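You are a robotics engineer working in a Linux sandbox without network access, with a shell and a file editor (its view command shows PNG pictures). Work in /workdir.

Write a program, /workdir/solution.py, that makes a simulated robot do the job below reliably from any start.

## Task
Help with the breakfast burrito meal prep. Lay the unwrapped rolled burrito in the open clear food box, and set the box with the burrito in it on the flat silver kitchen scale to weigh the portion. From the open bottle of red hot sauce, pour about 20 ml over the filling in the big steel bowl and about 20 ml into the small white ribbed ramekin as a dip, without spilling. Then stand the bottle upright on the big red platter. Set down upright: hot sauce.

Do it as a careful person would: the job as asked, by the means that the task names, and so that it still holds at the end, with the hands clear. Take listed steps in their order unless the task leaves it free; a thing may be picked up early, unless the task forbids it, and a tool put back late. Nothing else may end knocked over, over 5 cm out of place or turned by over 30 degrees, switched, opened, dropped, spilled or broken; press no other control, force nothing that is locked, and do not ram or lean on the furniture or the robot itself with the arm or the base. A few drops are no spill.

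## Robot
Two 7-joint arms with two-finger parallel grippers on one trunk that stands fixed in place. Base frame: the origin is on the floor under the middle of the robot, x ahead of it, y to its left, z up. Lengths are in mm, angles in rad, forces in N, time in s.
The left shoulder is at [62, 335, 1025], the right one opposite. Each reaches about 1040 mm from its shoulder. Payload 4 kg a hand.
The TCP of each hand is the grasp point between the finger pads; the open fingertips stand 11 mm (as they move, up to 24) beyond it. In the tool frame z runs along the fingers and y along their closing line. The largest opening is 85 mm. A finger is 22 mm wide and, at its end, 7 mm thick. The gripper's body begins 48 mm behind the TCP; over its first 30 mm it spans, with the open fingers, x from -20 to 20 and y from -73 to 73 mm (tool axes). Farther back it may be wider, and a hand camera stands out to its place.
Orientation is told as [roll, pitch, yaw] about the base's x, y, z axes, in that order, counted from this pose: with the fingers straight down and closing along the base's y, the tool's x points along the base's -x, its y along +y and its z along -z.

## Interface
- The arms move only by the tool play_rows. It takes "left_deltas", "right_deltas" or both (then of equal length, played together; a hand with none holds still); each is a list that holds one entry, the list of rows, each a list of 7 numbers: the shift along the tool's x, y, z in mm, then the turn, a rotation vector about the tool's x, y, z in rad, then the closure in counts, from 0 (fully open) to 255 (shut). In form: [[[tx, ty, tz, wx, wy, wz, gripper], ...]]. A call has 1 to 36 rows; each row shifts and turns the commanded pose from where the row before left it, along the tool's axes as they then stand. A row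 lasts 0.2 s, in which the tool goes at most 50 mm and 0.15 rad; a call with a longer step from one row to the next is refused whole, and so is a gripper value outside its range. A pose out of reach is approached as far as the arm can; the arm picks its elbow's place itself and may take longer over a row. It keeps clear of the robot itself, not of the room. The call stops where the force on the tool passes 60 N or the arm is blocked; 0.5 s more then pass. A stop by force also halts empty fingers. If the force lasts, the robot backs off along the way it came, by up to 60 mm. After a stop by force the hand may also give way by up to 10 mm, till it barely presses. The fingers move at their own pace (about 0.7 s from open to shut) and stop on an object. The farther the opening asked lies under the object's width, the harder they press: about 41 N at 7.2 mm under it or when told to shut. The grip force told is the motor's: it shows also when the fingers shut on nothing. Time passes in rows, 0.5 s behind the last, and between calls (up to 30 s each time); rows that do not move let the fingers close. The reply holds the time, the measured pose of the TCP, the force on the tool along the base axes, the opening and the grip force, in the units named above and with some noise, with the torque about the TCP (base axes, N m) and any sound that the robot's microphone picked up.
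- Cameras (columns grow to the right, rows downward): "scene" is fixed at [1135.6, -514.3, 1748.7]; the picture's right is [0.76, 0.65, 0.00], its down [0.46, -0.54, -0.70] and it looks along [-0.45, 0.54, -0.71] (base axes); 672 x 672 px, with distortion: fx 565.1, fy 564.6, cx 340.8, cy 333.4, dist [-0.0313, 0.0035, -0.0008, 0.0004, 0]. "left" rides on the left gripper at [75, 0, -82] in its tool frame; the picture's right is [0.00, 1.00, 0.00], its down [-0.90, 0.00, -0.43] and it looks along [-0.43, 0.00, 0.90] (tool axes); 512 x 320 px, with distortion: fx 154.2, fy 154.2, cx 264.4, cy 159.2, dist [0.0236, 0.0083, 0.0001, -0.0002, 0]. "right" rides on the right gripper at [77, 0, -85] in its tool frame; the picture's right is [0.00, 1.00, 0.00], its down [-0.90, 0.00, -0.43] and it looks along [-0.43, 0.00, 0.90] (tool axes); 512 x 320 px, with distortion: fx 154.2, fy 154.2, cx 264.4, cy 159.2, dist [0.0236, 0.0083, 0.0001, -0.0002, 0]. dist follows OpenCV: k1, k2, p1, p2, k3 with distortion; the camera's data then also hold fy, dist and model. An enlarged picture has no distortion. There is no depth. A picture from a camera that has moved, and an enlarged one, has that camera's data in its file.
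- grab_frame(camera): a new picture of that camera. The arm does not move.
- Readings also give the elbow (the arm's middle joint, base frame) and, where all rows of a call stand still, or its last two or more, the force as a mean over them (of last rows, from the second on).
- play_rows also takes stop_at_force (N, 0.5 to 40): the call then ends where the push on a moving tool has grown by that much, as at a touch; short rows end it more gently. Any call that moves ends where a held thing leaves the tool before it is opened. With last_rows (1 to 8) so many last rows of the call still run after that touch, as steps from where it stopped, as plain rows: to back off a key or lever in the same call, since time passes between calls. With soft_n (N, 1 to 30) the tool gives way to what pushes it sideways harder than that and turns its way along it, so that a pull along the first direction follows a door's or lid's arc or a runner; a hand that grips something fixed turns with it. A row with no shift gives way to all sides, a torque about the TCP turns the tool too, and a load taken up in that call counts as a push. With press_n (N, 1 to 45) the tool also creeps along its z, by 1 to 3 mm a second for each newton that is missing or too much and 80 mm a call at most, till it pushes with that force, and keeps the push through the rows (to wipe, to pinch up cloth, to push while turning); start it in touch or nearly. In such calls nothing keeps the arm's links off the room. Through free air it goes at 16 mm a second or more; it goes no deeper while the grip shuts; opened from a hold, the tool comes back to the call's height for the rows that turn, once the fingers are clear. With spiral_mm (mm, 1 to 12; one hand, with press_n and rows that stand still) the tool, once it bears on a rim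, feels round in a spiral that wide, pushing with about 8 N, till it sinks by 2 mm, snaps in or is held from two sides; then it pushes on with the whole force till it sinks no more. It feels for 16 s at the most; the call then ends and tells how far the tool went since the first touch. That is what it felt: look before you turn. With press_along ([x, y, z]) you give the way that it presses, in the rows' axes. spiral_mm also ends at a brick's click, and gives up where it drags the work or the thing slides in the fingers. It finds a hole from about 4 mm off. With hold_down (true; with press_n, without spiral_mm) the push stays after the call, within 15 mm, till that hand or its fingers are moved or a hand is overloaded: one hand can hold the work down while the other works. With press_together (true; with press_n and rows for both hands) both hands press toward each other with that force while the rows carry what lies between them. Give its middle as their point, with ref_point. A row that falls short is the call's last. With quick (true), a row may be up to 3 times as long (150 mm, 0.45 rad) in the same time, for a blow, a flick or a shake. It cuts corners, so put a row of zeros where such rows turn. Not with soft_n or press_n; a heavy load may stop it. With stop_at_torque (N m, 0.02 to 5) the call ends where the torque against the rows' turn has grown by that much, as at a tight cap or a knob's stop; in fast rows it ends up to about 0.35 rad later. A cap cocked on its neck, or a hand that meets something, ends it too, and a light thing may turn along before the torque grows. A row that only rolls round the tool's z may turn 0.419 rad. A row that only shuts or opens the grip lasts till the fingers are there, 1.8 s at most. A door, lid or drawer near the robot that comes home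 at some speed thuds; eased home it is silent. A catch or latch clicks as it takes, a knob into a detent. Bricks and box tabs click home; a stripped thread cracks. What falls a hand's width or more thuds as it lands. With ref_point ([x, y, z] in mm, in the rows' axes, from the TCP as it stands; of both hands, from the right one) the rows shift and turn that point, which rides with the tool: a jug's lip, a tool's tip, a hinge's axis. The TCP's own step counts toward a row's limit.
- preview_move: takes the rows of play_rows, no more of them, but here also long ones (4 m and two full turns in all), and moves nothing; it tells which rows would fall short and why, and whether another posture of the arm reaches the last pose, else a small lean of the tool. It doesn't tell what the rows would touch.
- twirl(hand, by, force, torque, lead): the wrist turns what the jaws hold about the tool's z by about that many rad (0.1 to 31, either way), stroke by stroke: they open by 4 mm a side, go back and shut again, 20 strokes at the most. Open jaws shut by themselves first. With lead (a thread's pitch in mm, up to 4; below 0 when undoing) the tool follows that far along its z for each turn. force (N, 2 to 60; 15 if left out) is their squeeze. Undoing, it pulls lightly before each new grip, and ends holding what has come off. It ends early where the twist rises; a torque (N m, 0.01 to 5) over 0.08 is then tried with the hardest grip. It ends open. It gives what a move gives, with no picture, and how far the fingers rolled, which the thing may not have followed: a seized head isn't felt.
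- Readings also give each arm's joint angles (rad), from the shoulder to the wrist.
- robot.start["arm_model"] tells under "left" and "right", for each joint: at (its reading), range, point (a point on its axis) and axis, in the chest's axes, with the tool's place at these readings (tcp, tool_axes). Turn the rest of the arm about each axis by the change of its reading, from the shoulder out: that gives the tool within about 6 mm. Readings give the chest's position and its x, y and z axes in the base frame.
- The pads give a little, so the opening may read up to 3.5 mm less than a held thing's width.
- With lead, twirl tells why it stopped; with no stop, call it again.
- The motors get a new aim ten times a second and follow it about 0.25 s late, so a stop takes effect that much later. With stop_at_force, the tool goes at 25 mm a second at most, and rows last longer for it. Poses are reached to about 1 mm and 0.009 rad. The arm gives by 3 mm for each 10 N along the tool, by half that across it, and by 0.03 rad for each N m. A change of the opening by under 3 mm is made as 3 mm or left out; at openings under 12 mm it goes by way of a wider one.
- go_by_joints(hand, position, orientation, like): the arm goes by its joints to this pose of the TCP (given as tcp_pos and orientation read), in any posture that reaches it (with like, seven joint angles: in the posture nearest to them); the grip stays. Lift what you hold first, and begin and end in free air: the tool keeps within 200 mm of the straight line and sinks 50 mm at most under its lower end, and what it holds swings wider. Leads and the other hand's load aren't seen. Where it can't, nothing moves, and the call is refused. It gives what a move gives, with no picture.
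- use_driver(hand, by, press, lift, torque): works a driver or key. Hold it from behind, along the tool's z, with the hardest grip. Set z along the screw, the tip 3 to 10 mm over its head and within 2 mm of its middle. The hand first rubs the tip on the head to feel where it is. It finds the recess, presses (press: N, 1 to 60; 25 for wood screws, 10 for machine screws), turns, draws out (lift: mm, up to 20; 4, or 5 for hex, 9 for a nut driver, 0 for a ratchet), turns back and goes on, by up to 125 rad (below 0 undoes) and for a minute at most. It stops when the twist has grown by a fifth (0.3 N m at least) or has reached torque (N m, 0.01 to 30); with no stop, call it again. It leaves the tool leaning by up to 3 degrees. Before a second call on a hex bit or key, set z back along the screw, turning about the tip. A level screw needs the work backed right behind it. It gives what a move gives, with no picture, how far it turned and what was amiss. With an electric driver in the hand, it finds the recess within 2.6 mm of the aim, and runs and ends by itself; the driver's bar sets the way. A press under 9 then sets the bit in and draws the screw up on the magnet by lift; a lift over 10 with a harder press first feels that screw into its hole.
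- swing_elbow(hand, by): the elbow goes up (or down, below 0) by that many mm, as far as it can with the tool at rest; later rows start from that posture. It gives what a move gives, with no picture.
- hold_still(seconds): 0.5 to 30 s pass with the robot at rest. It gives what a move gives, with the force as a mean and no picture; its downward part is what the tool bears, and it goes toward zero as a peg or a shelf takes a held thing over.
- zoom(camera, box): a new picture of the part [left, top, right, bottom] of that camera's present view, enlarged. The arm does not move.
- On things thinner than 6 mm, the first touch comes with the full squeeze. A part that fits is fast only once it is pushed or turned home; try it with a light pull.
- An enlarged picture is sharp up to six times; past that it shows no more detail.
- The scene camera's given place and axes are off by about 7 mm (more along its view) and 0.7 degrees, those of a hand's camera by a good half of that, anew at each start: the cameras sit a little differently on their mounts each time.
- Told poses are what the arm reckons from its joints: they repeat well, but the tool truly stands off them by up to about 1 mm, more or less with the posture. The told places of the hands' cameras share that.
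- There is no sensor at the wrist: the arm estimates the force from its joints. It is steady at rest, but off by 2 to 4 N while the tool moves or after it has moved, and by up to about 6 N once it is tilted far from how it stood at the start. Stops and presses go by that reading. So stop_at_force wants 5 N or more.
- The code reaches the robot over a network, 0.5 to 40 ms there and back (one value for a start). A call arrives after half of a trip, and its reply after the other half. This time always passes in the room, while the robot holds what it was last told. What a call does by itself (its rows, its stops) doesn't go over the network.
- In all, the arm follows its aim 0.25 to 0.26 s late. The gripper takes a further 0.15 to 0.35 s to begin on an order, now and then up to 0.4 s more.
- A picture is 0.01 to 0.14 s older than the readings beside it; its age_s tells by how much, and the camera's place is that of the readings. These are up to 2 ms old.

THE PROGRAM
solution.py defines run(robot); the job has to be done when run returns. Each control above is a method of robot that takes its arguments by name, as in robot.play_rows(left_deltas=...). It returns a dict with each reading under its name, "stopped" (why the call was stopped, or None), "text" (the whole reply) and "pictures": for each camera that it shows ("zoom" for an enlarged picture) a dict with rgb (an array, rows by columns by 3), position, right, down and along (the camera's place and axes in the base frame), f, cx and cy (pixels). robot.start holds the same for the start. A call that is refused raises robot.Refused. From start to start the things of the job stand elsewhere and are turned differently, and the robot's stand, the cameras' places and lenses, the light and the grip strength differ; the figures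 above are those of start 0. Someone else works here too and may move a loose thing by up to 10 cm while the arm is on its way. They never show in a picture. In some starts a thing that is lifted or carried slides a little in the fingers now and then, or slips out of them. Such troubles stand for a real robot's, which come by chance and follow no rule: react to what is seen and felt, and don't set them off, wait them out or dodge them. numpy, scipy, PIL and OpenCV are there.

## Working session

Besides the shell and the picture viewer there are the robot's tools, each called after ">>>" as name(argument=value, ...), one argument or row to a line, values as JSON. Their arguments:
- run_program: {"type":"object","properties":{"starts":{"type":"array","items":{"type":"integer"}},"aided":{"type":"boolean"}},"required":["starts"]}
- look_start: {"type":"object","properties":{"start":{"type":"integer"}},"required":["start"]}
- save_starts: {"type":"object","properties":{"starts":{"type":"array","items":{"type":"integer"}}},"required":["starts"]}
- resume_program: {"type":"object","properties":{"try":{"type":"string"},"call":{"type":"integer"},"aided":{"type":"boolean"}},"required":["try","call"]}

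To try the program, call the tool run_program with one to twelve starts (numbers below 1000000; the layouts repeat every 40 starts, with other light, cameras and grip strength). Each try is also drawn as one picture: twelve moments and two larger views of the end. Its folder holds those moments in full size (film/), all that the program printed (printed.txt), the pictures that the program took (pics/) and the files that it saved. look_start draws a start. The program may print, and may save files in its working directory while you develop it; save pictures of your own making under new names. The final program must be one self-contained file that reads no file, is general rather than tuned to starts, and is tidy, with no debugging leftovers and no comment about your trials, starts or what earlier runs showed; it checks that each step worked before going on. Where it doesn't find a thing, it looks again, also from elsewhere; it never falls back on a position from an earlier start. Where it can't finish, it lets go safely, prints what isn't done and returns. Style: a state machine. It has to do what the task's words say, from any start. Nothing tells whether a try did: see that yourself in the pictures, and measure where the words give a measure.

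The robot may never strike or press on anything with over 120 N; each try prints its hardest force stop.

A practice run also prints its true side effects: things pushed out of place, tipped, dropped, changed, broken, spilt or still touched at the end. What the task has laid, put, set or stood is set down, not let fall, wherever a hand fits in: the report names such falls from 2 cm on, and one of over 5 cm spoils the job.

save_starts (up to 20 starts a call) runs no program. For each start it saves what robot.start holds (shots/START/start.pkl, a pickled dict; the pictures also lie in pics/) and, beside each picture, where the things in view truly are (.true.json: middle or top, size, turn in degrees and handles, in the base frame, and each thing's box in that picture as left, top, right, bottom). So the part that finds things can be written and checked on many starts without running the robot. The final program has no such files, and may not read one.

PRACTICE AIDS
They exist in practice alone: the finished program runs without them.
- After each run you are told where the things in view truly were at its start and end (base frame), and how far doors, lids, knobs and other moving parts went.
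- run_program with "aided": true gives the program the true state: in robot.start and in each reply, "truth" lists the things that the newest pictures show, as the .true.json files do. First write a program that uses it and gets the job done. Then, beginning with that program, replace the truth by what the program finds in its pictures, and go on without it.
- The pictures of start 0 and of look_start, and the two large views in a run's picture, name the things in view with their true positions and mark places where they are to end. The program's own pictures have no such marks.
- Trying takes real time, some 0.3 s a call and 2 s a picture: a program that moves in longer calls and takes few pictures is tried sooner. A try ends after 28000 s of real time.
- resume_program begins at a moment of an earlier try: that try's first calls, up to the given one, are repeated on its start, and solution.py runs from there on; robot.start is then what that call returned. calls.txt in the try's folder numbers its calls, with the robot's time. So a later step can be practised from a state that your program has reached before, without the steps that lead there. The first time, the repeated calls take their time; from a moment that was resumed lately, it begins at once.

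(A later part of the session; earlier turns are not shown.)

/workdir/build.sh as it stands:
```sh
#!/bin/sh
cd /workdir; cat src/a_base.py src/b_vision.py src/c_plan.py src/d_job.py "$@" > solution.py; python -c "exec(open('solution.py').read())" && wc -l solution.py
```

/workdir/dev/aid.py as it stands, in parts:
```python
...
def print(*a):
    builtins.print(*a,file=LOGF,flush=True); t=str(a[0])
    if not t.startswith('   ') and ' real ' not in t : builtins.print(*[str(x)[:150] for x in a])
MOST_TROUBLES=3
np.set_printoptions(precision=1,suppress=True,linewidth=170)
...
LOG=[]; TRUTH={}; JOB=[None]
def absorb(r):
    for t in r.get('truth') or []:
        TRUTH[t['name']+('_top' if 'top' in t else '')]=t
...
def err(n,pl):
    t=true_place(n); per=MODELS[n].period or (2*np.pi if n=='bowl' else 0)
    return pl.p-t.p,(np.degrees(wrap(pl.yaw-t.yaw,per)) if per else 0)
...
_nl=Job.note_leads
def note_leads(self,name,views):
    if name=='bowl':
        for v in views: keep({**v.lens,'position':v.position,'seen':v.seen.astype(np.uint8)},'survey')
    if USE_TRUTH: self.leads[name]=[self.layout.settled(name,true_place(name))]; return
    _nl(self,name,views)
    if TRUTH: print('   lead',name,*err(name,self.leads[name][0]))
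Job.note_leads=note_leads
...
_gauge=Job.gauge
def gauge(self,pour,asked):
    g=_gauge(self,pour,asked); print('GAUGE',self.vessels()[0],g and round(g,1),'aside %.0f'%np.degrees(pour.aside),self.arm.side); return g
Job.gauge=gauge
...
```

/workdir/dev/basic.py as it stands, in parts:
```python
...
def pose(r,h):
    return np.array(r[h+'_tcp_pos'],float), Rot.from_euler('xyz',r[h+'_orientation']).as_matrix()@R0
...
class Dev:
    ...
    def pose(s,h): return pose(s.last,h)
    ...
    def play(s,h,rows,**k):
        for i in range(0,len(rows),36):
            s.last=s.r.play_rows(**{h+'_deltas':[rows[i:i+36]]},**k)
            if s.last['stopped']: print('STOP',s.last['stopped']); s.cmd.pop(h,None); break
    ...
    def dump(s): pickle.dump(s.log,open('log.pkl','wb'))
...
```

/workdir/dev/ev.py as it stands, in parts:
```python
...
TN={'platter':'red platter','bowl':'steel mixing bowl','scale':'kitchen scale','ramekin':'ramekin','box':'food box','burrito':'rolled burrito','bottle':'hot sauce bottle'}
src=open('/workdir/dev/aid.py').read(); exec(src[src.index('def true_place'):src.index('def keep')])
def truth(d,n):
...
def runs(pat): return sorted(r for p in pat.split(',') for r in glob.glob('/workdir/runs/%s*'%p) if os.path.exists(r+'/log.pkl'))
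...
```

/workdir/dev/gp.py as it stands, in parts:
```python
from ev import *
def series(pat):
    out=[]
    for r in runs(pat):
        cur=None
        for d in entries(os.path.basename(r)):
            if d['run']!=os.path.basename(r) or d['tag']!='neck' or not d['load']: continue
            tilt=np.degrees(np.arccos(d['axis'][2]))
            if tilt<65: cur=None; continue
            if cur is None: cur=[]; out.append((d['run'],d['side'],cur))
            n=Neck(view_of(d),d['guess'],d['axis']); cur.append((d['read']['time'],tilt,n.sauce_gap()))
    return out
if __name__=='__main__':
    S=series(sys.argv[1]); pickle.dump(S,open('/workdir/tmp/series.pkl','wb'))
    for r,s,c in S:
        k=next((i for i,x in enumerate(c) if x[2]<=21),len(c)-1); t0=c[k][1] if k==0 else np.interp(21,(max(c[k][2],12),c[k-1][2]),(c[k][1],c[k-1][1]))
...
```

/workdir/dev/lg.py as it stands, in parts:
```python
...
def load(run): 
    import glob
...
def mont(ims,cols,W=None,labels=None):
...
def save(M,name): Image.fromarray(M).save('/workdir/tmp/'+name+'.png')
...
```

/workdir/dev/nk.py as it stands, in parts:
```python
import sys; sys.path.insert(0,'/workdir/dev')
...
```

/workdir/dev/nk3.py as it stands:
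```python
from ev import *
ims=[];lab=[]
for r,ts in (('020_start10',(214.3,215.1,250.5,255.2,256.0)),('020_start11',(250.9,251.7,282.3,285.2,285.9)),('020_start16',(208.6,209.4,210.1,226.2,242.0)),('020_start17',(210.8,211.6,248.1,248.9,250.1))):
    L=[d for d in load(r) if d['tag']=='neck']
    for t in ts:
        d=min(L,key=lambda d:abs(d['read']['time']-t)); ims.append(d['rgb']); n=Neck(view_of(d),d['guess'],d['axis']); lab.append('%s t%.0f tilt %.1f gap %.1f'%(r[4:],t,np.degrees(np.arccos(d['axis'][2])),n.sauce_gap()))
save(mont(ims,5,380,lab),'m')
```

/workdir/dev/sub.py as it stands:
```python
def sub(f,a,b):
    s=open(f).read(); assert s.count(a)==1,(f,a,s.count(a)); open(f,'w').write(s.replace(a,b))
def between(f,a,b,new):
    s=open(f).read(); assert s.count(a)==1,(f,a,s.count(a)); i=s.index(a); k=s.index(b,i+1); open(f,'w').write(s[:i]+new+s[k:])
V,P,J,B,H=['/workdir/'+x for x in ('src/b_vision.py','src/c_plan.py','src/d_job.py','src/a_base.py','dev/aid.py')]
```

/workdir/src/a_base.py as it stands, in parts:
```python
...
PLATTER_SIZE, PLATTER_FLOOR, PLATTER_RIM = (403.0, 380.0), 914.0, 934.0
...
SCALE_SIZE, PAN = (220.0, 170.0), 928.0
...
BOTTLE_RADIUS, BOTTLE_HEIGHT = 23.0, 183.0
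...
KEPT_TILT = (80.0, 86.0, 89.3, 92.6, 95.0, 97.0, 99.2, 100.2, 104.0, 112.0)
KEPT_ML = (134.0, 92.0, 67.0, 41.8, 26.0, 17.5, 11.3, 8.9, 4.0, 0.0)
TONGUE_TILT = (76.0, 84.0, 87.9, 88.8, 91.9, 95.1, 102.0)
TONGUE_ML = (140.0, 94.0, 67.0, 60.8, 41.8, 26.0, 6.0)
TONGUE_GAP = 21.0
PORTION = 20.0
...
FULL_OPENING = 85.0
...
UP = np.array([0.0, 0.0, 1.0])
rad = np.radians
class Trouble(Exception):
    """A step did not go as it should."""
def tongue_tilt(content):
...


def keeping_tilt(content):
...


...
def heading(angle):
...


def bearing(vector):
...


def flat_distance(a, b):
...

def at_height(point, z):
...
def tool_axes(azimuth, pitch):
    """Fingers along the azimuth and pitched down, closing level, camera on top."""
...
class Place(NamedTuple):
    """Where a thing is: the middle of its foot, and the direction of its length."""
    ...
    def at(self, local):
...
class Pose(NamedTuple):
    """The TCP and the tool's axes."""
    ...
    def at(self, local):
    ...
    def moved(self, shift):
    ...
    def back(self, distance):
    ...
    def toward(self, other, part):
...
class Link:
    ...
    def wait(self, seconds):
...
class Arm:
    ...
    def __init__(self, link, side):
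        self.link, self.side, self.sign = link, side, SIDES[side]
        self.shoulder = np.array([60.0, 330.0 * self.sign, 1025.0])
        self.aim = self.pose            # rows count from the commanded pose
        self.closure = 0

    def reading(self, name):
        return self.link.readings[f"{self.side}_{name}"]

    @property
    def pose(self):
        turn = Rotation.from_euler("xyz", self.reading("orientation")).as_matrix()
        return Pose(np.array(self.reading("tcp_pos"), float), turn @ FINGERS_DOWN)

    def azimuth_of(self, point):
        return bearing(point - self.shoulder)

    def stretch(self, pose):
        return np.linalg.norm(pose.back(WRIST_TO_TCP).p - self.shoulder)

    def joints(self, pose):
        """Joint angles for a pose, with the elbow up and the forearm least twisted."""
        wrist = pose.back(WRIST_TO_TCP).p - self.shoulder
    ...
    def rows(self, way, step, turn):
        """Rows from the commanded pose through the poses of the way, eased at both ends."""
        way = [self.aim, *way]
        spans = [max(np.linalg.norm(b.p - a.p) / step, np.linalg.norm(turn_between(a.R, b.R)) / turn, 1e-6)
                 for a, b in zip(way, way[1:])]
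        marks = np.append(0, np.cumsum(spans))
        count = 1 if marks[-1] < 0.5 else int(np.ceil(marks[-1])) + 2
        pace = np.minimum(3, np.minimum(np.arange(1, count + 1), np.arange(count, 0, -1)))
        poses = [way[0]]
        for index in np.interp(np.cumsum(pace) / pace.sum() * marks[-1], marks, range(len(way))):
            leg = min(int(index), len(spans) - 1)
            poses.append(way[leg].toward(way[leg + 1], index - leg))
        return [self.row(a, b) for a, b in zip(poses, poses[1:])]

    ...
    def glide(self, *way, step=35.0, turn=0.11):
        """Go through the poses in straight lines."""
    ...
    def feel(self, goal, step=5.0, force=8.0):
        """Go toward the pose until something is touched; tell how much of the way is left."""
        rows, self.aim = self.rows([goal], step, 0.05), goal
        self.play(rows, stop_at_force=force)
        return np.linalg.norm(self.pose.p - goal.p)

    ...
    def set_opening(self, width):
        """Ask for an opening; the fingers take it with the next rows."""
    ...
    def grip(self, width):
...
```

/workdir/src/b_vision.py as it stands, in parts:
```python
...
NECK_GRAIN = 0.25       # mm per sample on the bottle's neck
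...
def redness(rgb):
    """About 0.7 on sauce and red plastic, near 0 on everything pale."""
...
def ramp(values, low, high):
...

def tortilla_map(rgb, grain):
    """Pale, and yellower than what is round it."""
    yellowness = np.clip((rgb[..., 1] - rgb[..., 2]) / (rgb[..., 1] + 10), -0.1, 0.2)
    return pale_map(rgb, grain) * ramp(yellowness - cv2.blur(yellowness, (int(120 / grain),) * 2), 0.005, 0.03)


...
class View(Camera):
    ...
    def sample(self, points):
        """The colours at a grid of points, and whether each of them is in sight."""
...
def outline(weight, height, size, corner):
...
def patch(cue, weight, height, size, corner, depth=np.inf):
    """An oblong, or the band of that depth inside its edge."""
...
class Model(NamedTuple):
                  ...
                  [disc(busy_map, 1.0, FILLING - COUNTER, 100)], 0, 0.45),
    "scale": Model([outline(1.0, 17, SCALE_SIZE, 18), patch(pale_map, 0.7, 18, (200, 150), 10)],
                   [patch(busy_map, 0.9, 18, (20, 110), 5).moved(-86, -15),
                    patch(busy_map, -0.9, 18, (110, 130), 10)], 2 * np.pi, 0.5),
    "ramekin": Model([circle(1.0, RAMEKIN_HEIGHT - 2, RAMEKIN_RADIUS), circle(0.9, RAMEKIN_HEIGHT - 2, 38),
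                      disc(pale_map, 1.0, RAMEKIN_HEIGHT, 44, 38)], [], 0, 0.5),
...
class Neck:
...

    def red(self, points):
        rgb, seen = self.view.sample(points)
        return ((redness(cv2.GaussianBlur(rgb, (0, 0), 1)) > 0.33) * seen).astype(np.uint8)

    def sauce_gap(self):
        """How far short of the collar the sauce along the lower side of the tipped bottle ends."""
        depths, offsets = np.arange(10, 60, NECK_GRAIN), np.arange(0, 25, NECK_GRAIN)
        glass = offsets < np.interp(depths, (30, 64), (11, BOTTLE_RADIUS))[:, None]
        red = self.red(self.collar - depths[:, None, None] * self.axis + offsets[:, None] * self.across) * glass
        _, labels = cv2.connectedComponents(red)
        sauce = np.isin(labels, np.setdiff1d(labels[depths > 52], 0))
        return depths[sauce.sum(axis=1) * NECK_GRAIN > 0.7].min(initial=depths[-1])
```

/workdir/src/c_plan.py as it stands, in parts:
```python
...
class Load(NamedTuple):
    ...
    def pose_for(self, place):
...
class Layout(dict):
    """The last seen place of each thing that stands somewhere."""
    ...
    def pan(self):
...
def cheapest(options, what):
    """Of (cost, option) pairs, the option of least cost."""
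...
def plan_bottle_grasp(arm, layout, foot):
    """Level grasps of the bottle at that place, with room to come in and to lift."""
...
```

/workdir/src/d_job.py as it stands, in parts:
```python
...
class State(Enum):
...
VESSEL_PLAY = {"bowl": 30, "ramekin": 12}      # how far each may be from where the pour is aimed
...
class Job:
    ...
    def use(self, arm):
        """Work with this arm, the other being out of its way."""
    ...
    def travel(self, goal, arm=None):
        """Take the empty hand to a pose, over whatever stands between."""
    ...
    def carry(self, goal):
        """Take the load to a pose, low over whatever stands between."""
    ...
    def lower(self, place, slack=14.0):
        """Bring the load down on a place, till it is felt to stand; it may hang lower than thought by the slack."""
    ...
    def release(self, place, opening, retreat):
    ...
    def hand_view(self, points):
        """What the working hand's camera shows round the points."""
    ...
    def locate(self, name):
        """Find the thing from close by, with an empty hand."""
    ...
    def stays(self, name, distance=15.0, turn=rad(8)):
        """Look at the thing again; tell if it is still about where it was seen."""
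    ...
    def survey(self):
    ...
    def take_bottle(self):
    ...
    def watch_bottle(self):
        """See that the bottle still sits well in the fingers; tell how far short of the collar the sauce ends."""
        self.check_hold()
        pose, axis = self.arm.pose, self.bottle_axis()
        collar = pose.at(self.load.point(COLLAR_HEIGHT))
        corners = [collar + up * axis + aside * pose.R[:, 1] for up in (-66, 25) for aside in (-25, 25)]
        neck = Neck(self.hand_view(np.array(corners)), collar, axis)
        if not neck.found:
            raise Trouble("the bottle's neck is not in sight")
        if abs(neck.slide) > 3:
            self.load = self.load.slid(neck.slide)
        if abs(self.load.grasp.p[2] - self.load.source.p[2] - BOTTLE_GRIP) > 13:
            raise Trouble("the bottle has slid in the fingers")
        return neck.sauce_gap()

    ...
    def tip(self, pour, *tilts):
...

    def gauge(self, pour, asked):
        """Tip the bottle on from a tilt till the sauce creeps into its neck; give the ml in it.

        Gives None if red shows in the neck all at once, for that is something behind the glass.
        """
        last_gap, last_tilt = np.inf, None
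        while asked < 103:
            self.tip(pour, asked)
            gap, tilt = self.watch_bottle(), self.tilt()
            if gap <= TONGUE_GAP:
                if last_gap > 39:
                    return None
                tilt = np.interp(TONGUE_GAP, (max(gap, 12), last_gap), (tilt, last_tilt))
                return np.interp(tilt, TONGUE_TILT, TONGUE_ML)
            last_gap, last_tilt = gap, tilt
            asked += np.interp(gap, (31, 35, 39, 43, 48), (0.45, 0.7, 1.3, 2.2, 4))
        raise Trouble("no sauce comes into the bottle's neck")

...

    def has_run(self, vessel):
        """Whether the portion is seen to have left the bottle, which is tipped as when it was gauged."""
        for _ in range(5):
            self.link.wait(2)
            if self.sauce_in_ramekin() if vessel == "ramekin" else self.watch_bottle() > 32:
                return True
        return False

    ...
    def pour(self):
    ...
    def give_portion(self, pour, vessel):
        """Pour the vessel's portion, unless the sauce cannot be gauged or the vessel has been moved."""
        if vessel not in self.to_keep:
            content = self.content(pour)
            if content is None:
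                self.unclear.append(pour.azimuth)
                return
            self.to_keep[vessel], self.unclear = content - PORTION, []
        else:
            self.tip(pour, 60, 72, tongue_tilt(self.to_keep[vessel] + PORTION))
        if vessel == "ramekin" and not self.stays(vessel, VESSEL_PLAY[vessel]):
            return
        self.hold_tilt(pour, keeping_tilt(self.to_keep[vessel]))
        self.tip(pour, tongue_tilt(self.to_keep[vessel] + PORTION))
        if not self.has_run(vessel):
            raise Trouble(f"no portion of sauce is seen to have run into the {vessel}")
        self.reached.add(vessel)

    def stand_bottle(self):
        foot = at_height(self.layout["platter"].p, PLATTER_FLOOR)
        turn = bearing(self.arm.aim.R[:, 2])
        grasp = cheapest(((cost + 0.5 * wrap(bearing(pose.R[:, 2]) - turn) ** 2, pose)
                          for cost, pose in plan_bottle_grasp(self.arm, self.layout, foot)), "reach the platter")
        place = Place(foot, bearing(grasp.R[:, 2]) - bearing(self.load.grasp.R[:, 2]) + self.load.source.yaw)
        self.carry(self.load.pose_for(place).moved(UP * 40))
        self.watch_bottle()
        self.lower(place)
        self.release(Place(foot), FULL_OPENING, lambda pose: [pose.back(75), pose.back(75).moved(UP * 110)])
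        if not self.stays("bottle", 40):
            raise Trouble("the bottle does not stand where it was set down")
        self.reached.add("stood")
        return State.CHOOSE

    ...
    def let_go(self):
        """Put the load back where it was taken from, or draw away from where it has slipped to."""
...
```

View /workdir/tmp/m.png

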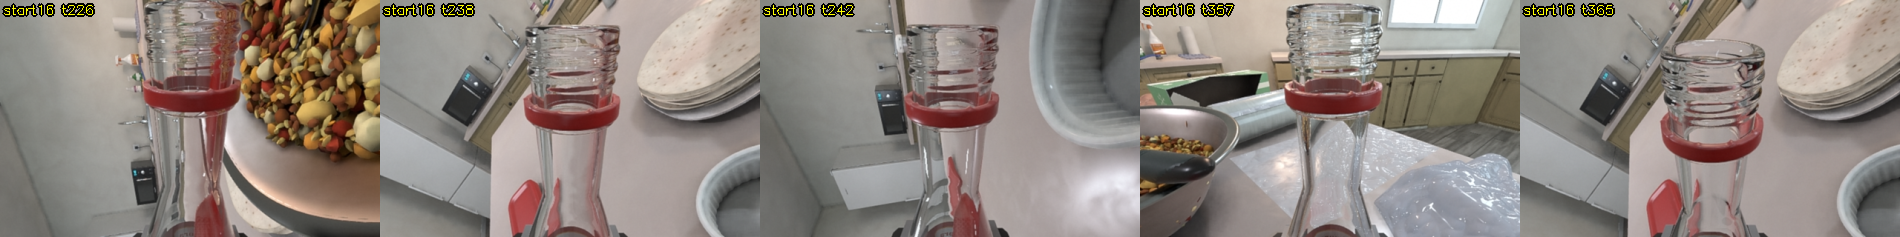

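```bash
cd /workdir; cp -r src tmp/src_020; cat > tmp/ed1.py <<'E'
import sys; sys.path.insert(0,'/workdir/dev')
from sub import *
# drift
sub(B,"        self.aim = self.pose            # rows count from the commanded pose\n","        self.aim = self.pose\n")
sub(B,'''    def azimuth_of(self, point):''','''    @property
    def commanded(self):
        """The pose from which rows count: the last aim, kept from drifting by the measured pose."""
        return self.aim.toward(self.pose, 0.6)

    def azimuth_of(self, point):''')
sub(B,'''        way = [self.aim, *way]
        spans''','''        way = [self.commanded, *way]
        spans''')
sub(B,'''        way = [self.aim, *way]
        rows = [self''','''        way = [self.commanded, *way]
        rows = [self''')
sub(B,'''        """Go toward the pose until something is touched; tell how much of the way is left."""
        rows, self.aim = self.rows([goal], step, 0.05), goal
        self.play(rows, stop_at_force=force)
''','''        """Go toward the pose until something is touched; tell how much of the way is left."""
        rows, self.aim = self.rows([goal], step, 0.05), goal
        self.play(rows, stop_at_force=force)
''')
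# scale
sub(V,'''def tortilla_map(rgb, grain):''','''def display_map(rgb, grain):
    """Greener than what is round it."""
    red, green, blue = np.moveaxis(rgb, -1, 0)
    greenness = np.clip((green - (red + blue) / 2) / (green + 10), -0.05, 0.2)
    return ramp(greenness - cv2.blur(greenness, (int(80 / grain),) * 2), 0.015, 0.045)


def tortilla_map(rgb, grain):''')
between(V,'''    "scale": Model(''','''    "ramekin": Model(''','''    "scale": Model([outline(1.0, 17, SCALE_SIZE, 18), patch(pale_map, 0.7, 18, (200, 150), 10),
                    patch(display_map, 0.3, 18, (20, 54), 3).moved(-84, 0)],
                   [patch(display_map, 0.7, 18, (20, 54), 3).moved(-84, 0),
                    patch(busy_map, -0.9, 18, (110, 130), 10)], 2 * np.pi, 0.42),
''')
# sauce
sub(V,'''    def red(self, points):
        rgb, seen = self.view.sample(points)
        return ((redness(cv2.GaussianBlur(rgb, (0, 0), 1)) > 0.33) * seen).astype(np.uint8)''','''    def red(self, points, least=0.33):
        rgb, seen = self.view.sample(points)
        return ((redness(cv2.GaussianBlur(rgb, (0, 0), 1)) > least) * seen).astype(np.uint8)''')
between(V,"        depths, offsets = np.arange(10, 60, NECK_GRAIN)","        _, labels",'''        depths, offsets = np.arange(10, 60, NECK_GRAIN), np.arange(1.5, 25, NECK_GRAIN)
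        glass = offsets < np.interp(depths, (30, 64), (11, BOTTLE_RADIUS))[:, None]
        least = np.interp(depths, (35, 41), (0.33, 0.23))[:, None]      # the shoulder's sheen makes the sauce paler
        red = self.red(self.collar - depths[:, None, None] * self.axis + offsets[:, None] * self.across, least) * glass
''')
sub(J,"BOTTLE_GRIP) > 13:","BOTTLE_GRIP) > 8:")
between(J,"    def gauge(self, pour, asked):","    def has_run(",'''    def gauge(self, pour, asked, steepest):
        """Tip the bottle on from a tilt till the sauce creeps into its neck; give the ml in it.

        Gives None if no red shows in the neck, or all at once, which is something behind the glass.
        """
        last_gap, last_tilt, step = np.inf, None, (steepest - asked) / 5
        while asked < steepest:
            self.tip(pour, asked)
            gap, tilt = self.watch_bottle(), self.tilt()
            if gap <= TONGUE_GAP:
                if last_gap > 39:
                    break
                tilt = np.interp(TONGUE_GAP, (max(gap, 12), last_gap), (tilt, last_tilt))
                return np.interp(tilt, TONGUE_TILT, TONGUE_ML)
            last_gap, last_tilt = gap, tilt
            step = min(max(step, 0.9), np.interp(gap, (31, 35, 39, 43, 48), (0.45, 0.7, 1.3, 2.2, 4)))
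            asked += step
        return None

    def content(self, pour):
        """The ml in the bottle, by the gauge and by what an earlier pour has left in it."""
        self.tip(pour, 60, 72)
        if not self.to_keep:
            return self.gauge(pour, 72, 96)
        left = min(self.to_keep.values())
        gauged = self.gauge(pour, tongue_tilt(left) - 1.6, tongue_tilt(left) + 1.6)
        return left if gauged is None or gauged > left + 7 else (left + gauged) / 2

    def hold_tilt(self, pour, tilt):
        """Hold the bottle at a measured tilt till it has stopped running."""
        self.tip(pour, tilt - 0.5)
        for _ in range(5):
            if self.tilt() < tilt - 0.12:
                self.tip(pour, tilt)
        self.link.wait(9)

''')
between(J,"        if vessel not in self.to_keep:\n            content","    def stand_bottle(",'''        if vessel not in self.to_keep:
            content = self.content(pour)
            if content is None:
                self.unclear.append(pour.azimuth)
                return
            self.to_keep[vessel], self.unclear = content - PORTION, []
            self.tip(pour, 72, 60, 45)
            self.watch_bottle()
            if not self.stays(vessel, VESSEL_PLAY[vessel]):
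                return
        brim = tongue_tilt(self.to_keep[vessel] + PORTION)
        self.tip(pour, 60, 72, brim)
        self.hold_tilt(pour, keeping_tilt(self.to_keep[vessel]))
        left = np.interp(self.tilt(), KEPT_TILT, KEPT_ML)
        self.tip(pour, brim)
        if not self.has_run(vessel):
            raise Trouble(f"no portion of sauce is seen to have run into the {vessel}")
        self.to_keep[vessel] = left
        self.reached.add(vessel)

''')
sub(H,'''def gauge(self,pour,asked):
    g=_gauge(self,pour,asked);''','''def gauge(self,pour,*a):
    g=_gauge(self,pour,*a);''')
sub(H,'''    _nl(self,name,views)
    if TRUTH: print('   lead',name,*err(name,self.leads[name][0]))''','''    CAND.clear(); _nl(self,name,views); b=max(CAND,key=itemgetter(0)); o=max(s for s,p in CAND if flat_distance(p.p,b[1].p)>45)
    print('   lead',name,'%.2f/%.2f'%(b[0],o),*(err(name,self.leads[name][0]) if TRUTH else [b[1].p]))
CAND=[]; _cand=candidates
def candidates(*a):
    f=_cand(*a); CAND.extend(f); return f''')
E
python tmp/ed1.py; ./build.sh dev/aid.py; cd dev; python nk3.py; python gp.py 020 | head -40; cat basic.py | head -120; cat disp.py
```

```text
1599 solution.py
020 10 l 85.73 | -13.7:49 -9.5:43 -7.3:40 -5.6:40 -3.7:38 -2.6:35 -2.2:34 -1.4:33 -1.0:31 -0.3:26 0.1:20 -0.1:36
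020 10 l 89.89 | -2.7:37 -2.2:36 -2.0:34 -1.4:33 -1.4:30 -0.7:29 -0.3:26 0.3:16
020 11 l 86.89 | -14.7:48 -10.9:44 -7.9:41 -6.1:40 -4.8:39 -3.6:36 -2.3:34 -1.8:32 -1.4:30 -0.8:28 -0.3:26 0.1:19 0.3:34
020 11 l 90.29 | -2.0:26 -1.6:27 -1.1:26 -0.5:27 -0.1:23 0.4:14
020 16 l 88.44 | -16.5:54 -12.3:49 -8.4:43 -6.0:41 -4.2:39 -2.7:36 -1.7:34 -1.3:32 -0.8:29 -0.3:26 0.1:20 -0.1:39
020 16 l 90.12 | 0.0:25
020 17 l 88.65 | -16.5:39 -13.0:40 -8.7:44 -6.1:42 -4.0:36 -2.8:36 -2.0:34 -1.1:32 -0.7:31 -0.2:24 0.4:16 0.1:10 0.1:34
020 17 l 93.24 | -2.8:34 -2.3:32 1.8:10
import numpy as np, cv2, pickle, time
from scipy.spatial.transform import Rotation as Rot
np.set_printoptions(precision=3,suppress=True,linewidth=160)
R0=np.diag([-1.,1.,-1.]); Z=np.array([0,0,1.]); rad=np.radians; deg=np.degrees
def rot(ax,a): return Rot.from_rotvec(np.asarray(ax,float)*a).as_matrix()
def heading(a): return np.array([np.cos(a),np.sin(a),0.])
def pose(r,h):
    return np.array(r[h+'_tcp_pos'],float), Rot.from_euler('xyz',r[h+'_orientation']).as_matrix()@R0
def project(c,P):
    P=np.asarray(P,float)-c['position']
    x=P@c['right']/(P@c['along']); y=P@c['down']/(P@c['along'])
    if c.get('dist') is not None:
        k1,k2,p1,p2,k3=c['dist']; r2=x*x+y*y; g=1+k1*r2+k2*r2*r2+k3*r2**3
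        x,y=x*g+2*p1*x*y+p2*(r2+2*x*x), y*g+p1*(r2+2*y*y)+2*p2*x*y
    return np.stack([c['cx']+c['f']*x,c['cy']+c.get('fy',c['f'])*y],-1)
def toolR(az,down,flip=False):
    "tool z along heading az, pitched down; camera on top/outside unless flip"
    z=heading(az)*np.cos(down)-Z*np.sin(down); y=-heading(az+np.pi/2)*(-1 if flip else 1)
    return np.stack([np.cross(y,z),y,z],1)
def ik(h,p,R,branch=None):
    s=1 if h=='left' else -1
    W=p-309.5*R[:,2]-[60,330*s,1025]
    az=np.arctan2(W[1],W[0]); r=np.hypot(W[0],W[1]); d=np.linalg.norm(W)
    q4=np.arccos(np.clip((d*d-420.8**2-314.4**2)/(2*420.8*314.4),-1,1))
    q2=np.arctan2(r,W[2])-np.arctan2(314.4*np.sin(q4),420.8+314.4*np.cos(q4))
    M=(rot(Z,az)@rot([0,1,0],q2+q4)).T@R@rot(Z,np.pi)
    a,b,c=Rot.from_matrix(M).as_euler('ZYZ')
    w=lambda x:(x+np.pi)%(2*np.pi)-np.pi
    if branch is None: branch=1 if abs(a)<np.pi/2 else -1
    if branch<0: a,b,c=w(a+np.pi),-b,w(c+np.pi)
    return np.array([-s*az,q2,0,q4,s*a,b,s*c])
class Dev:
    def __init__(s,robot):
        s.r=robot; s.last=robot.start; s.g={h:0 for h in('left','right')}; s.scene=robot.start['pictures'].get('scene') if 'pictures' in robot.start else None; s.log=[]; s.cmd={}
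    def pose(s,h): return pose(s.last,h)
    def rows(s,h,way,step=40,turn=.12,ease=True):
        way=[s.cmd.get(h) or s.pose(h)]+list(way); s.cmd[h]=way[-1]
        rv=[Rot.from_matrix(a[1].T@b[1]).as_rotvec() for a,b in zip(way,way[1:])]
        L=np.array([max(np.linalg.norm(b[0]-a[0])/step,np.linalg.norm(v)/turn,1e-6) for a,b,v in zip(way,way[1:],rv)])
        cum=np.r_[0,np.cumsum(L)]; n=int(np.ceil(cum[-1]))+(2 if ease and cum[-1]>.3 else 0)
        w=np.minimum(1,np.minimum(np.arange(1,n+1),np.arange(n,0,-1))/3.) if ease else np.ones(n)
        u=np.cumsum(w)/w.sum()*cum[-1]; out=[]; p,R=way[0]
        for x in u:
            i=min(len(L)-1,np.searchsorted(cum,x)-1); t=(x-cum[i])/L[i]
            p1=way[i][0]+t*(way[i+1][0]-way[i][0]); R1=way[i][1]@Rot.from_rotvec(rv[i]*t).as_matrix()
            out.append([*map(float,R.T@(p1-p)),*map(float,Rot.from_matrix(R.T@R1).as_rotvec()),s.g[h]]); p,R=p1,R1
        return out
    def play(s,h,rows,**k):
        for i in range(0,len(rows),36):
            s.last=s.r.play_rows(**{h+'_deltas':[rows[i:i+36]]},**k)
            if s.last['stopped']: print('STOP',s.last['stopped']); s.cmd.pop(h,None); break
    def move(s,h,*way,step=40,turn=.12,**k):
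        s.play(h,s.rows(h,way,step,turn),**k); s.rep(h,way[-1])
    def rep(s,h,t=None):
        p,R=s.pose(h); r=s.last
        e='' if t is None else 'err %s %s'%(np.round(p-t[0],1),np.round(deg(Rot.from_matrix(R@t[1].T).as_rotvec()),2))
        print('t%.1f'%r['time'],h[0],p,'F',r[h+'_contact_force'],'w',r[h+'_width'],r[h+'_gripper_force'],[l for l in r['text'].split('\n') if 'sound' in l or 'heard' in l])
    def joints(s,h,p,R,branch=None):
        s.cmd.pop(h,None); q=ik(h,p,R,branch); print('like',np.round(q,2))
        s.last=s.r.go_by_joints(hand=h,position=list(map(float,p)),orientation=list(map(float,Rot.from_matrix(R@R0.T).as_euler('xyz'))),like=list(map(float,q))); s.rep(h,(p,R))
    def grip(s,h,c):
        s.g[h]=c; s.play(h,[[0,0,0,0,0,0,c]]); s.rep(h)
    def keep(s,c,tag):
        c=dict(c); c['tag']=tag; c['read']={k:v for k,v in s.last.items() if k not in('pictures','text','arm_model')}; s.log.append(c); return c
    def zoom(s,cam,P,half,tag=''):
        c=s.scene if cam=='scene' else s.camnow(cam)
        u,v=project(c,P); k=max(c['f']*half/((np.asarray(P)-c['position'])@c['along']),56 if cam=='scene' else 27)
        W,H=(672,672) if cam=='scene' else (512,320); kx=k*W/H
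        u=np.clip(u,kx,W-kx); v=np.clip(v,k,H-k)
        r=s.r.zoom(camera=cam,box=[int(max(0,u-kx)),int(max(0,v-k)),int(min(W,u+kx)),int(min(H,v+k))])
        c=s.keep(r['pictures']['zoom'],tag); c['truth']=r.get('truth'); return c
    def camnow(s,h):
        p,R=s.pose(h)
        return dict(position=p+R@[76,0,-83],right=R@[0,1,0],down=R@[-.903,0,-.43],along=R@[-.43,0,.903],f=154.2,cx=264.4,cy=159.2)
    def frame(s,cam,tag=''):
        r=s.r.grab_frame(camera=cam); c=s.keep(r['pictures'][cam],tag); c['truth']=r.get('truth'); return c
    def dump(s): pickle.dump(s.log,open('log.pkl','wb'))
def things(r): return {t['name']+('_top' if 'top' in t else ''):t for t in r['truth']}
def pour_pose(M,psi,th,beta,gam,m):
    R=rot(heading(psi+np.pi/2),th)@toolR(psi+beta,gam)
    return M-R@m,R
def weigh(d,h,gam,H,tag):
    sc=np.array([598,310,928.]); R2=toolR(rad(-10),gam)
    p,R=d.pose(h)
    d.move(h,(sc+Z*(H+70),R2),(sc+Z*(H+12),R2)); d.move(h,(sc+Z*(H-1),R2),step=4)
    d.grip(h,0); d.zoom('scene',sc+[-50,0,50],100,tag)
def pick(d,h):
    p,R=d.pose(h)
    for k in range(3):
        d.grip(h,255); d.move(h,(p+Z*15,R),step=8)
        if not d.last['stopped'] and d.last[h+'_width']>42: d.move(h,(p+Z*70,R))
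        if not d.last['stopped'] and d.last[h+'_width']>42: return
        d.grip(h,0); d.move(h,(p,R))
def truth(d,name):
    r=d.r.grab_frame(camera='scene'); return things(r)[name]
def take_bottle(d,h,az,gam,H):
    R=toolR(az,gam)
    b=np.array(truth(d,'hot sauce bottle')['centre']); g=b+Z*(H-91.5)
    d.joints(h,g-R[:,2]*110+Z*120,R)
    for k in range(4):
        b=np.array(truth(d,'hot sauce bottle')['centre']); g=b+Z*(H-91.5)
        d.move(h,(g-R[:,2]*70,R),(g,R),step=25)
        d.grip(h,255); p,Rr=d.pose(h); d.move(h,(p+Z*60,R),step=8)
        if not d.last['stopped'] and d.last[h+'_width']>42: return Rr.T@(b+Z*91.5-p), Rr.T@Z
        d.grip(h,0); p,_=d.pose(h); d.move(h,(p-R[:,2]*70,R))
def ramekin_to_scale(d,T):
    h='left'; ram=np.array(T['ramekin']['centre']); sc=np.array(T['kitchen scale pan_top']['top'])
    az=np.arctan2(ram[1]-330,ram[0]-60); R=toolR(az,rad(55))
    d.g[h]=130
    for k in range(3):
        ram=np.array(truth(d,'ramekin')['centre'])
        g=ram+heading(az+np.pi/2)*41+Z*12
        if k==0: d.joints(h,g+Z*100,R)
        d.move(h,(g+Z*50,R),(g,R),step=20); d.grip(h,255); d.move(h,(g+Z*60,R),step=10)
        if not d.last['stopped'] and d.last[h+'_width']>2: break
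        d.grip(h,130)
    t=sc+(g-ram)+Z*23
    d.move(h,(t+Z*45,R)); d.move(h,(t+Z*1,R),step=8); d.grip(h,130); d.move(h,(t+Z*100,R))
    return sc
import sys,glob
from common import *
from basic import project
run=sorted(glob.glob('/workdir/runs/'+sys.argv[1]+'*'))[0]
L=pickle.load(open(run+'/log.pkl','rb'))
cx,cy=float(sys.argv[2]),float(sys.argv[3]); i0=int(sys.argv[4])
ims=[]
for i,c in enumerate(L):
    if c['rgb'].shape[0]!=672 or i<i0: continue
    u,v=np.meshgrid(np.linspace(-40,40,160),np.linspace(-20,20,80))
    P=np.stack([cx-v,cy-u,928+0*u],-1); uv=project(c,P).astype(np.float32)
    im=cv2.remap(c['rgb'],uv[...,0],uv[...,1],1); im=np.vstack([im,np.zeros((20,160,3),np.uint8)])
    cv2.putText(im,c['tag'],(2,95),0,.5,(255,255,255),1); ims.append(im)
save('a.png',mont(ims,int(sys.argv[5]) if len(sys.argv)>5 else 9))
```

```bash
cd /workdir; cat > dev/w.py <<'E'


# ===== weighing harness =====
def read_display(j,tag):
    j.link.wait(1); j.locate('scale'); s=j.layout['scale']
    v=j.hand_view(s.at([[x,y,18] for x in(-110,-60) for y in(-45,45)])); x,y=np.meshgrid(np.arange(40,-40,-.5),np.arange(-64,-104,-.5))
    rgb,_=v.sample(s.at(np.stack([y,x,0*x+18],-1))); LOG.append(dict(tag='disp',rgb=rgb,what=tag))
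def bottle_to(j,base):
    keepv=j.reached; j.reached=keepv|{'bowl','ramekin'}
    for k in range(4):
        try:
            j.take_bottle()
            foot=j.layout.pan() if base=='scale' else base
            grasp=cheapest(plan_bottle_grasp(j.arm,j.layout,foot),'reach')
            place=Place(foot,bearing(grasp.R[:,2])-bearing(j.load.grasp.R[:,2])+j.load.source.yaw)
            j.carry(j.load.pose_for(place).moved(UP*40)); j.watch_bottle(); j.lower(place)
            j.release(Place(foot),FULL_OPENING,lambda pose:[pose.back(75),pose.back(75).moved(UP*110)]); break
        except Trouble as t: print('harness',t); j.let_go()
    j.reached=keepv
def ramekin_to(j,foot):
    for k in range(3):
        try:
            j.locate('ramekin'); j.use(j.arms[0]); a=j.arm; ram=j.layout['ramekin'].p; az=a.azimuth_of(ram); R=tool_axes(az,rad(55))
            g=Pose(ram+heading(az+np.pi/2)*41+UP*35,R); a.set_opening(42); j.travel(g.moved(UP*70)); a.glide(g,step=15); a.grip(0); a.glide(g.moved(UP*60),step=10)
            t=g.moved(foot-ram); a.glide(Pose(at_height(t.p,g.p[2]+60),R),step=20); a.feel(t.moved(-UP),step=4); a.grip(42); a.glide(t.moved(UP*90)); j.layout['ramekin']=Place(foot); return
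        except Trouble as t: print('harness',t); a.grip(42); a.glide(a.aim.moved(UP*90))
_settled=Layout.settled
Layout.settled=lambda s,n,p:_settled(s,'box' if n=='ramekin' else n,p)
def run(robot):
    absorb(robot.start); JOB[0]=j=Job(robot)
    try:
        j.survey(); j.locate('scale'); j.locate('bottle'); home=j.layout['bottle'].p
        bottle_to(j,'scale'); read_display(j,'b0')
        j.reached={'boxed','weighed'}; j.inspect=lambda:State.FINISH; j.survey=lambda:State.CHOOSE; j.finish=lambda:print('reached',j.reached)
        j.run()
        bottle_to(j,'scale'); read_display(j,'b1'); bottle_to(j,at_height(j.layout['platter'].p,PLATTER_FLOOR))
        ramekin_to(j,j.layout.pan()); read_display(j,'r1')
    except Trouble as t: print('harness end',t)
    finally: pickle.dump(LOG,open('log.pkl','wb'))
E
cat > dev/wd.py <<'E'
from ev import *
ims=[];lab=[]
for r in runs(sys.argv[1]):
    D={d['what']:d['rgb'] for d in pickle.load(open(r+'/log.pkl','rb')) if d['tag']=='disp'}
    for k in ('b0','b1','r1'): ims.append(np.vstack([np.zeros((18,160,3)),D.get(k,np.zeros((80,160,3)))])); lab.append(os.path.basename(r)[4:]+' '+k)
save(mont(ims,6,None,lab),'m')
E
sed -i 's/^MOST_TROUBLES=3/MOST_TROUBLES=4/' dev/aid.py; ./build.sh dev/aid.py dev/w.py
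```

```text
1638 solution.py
```

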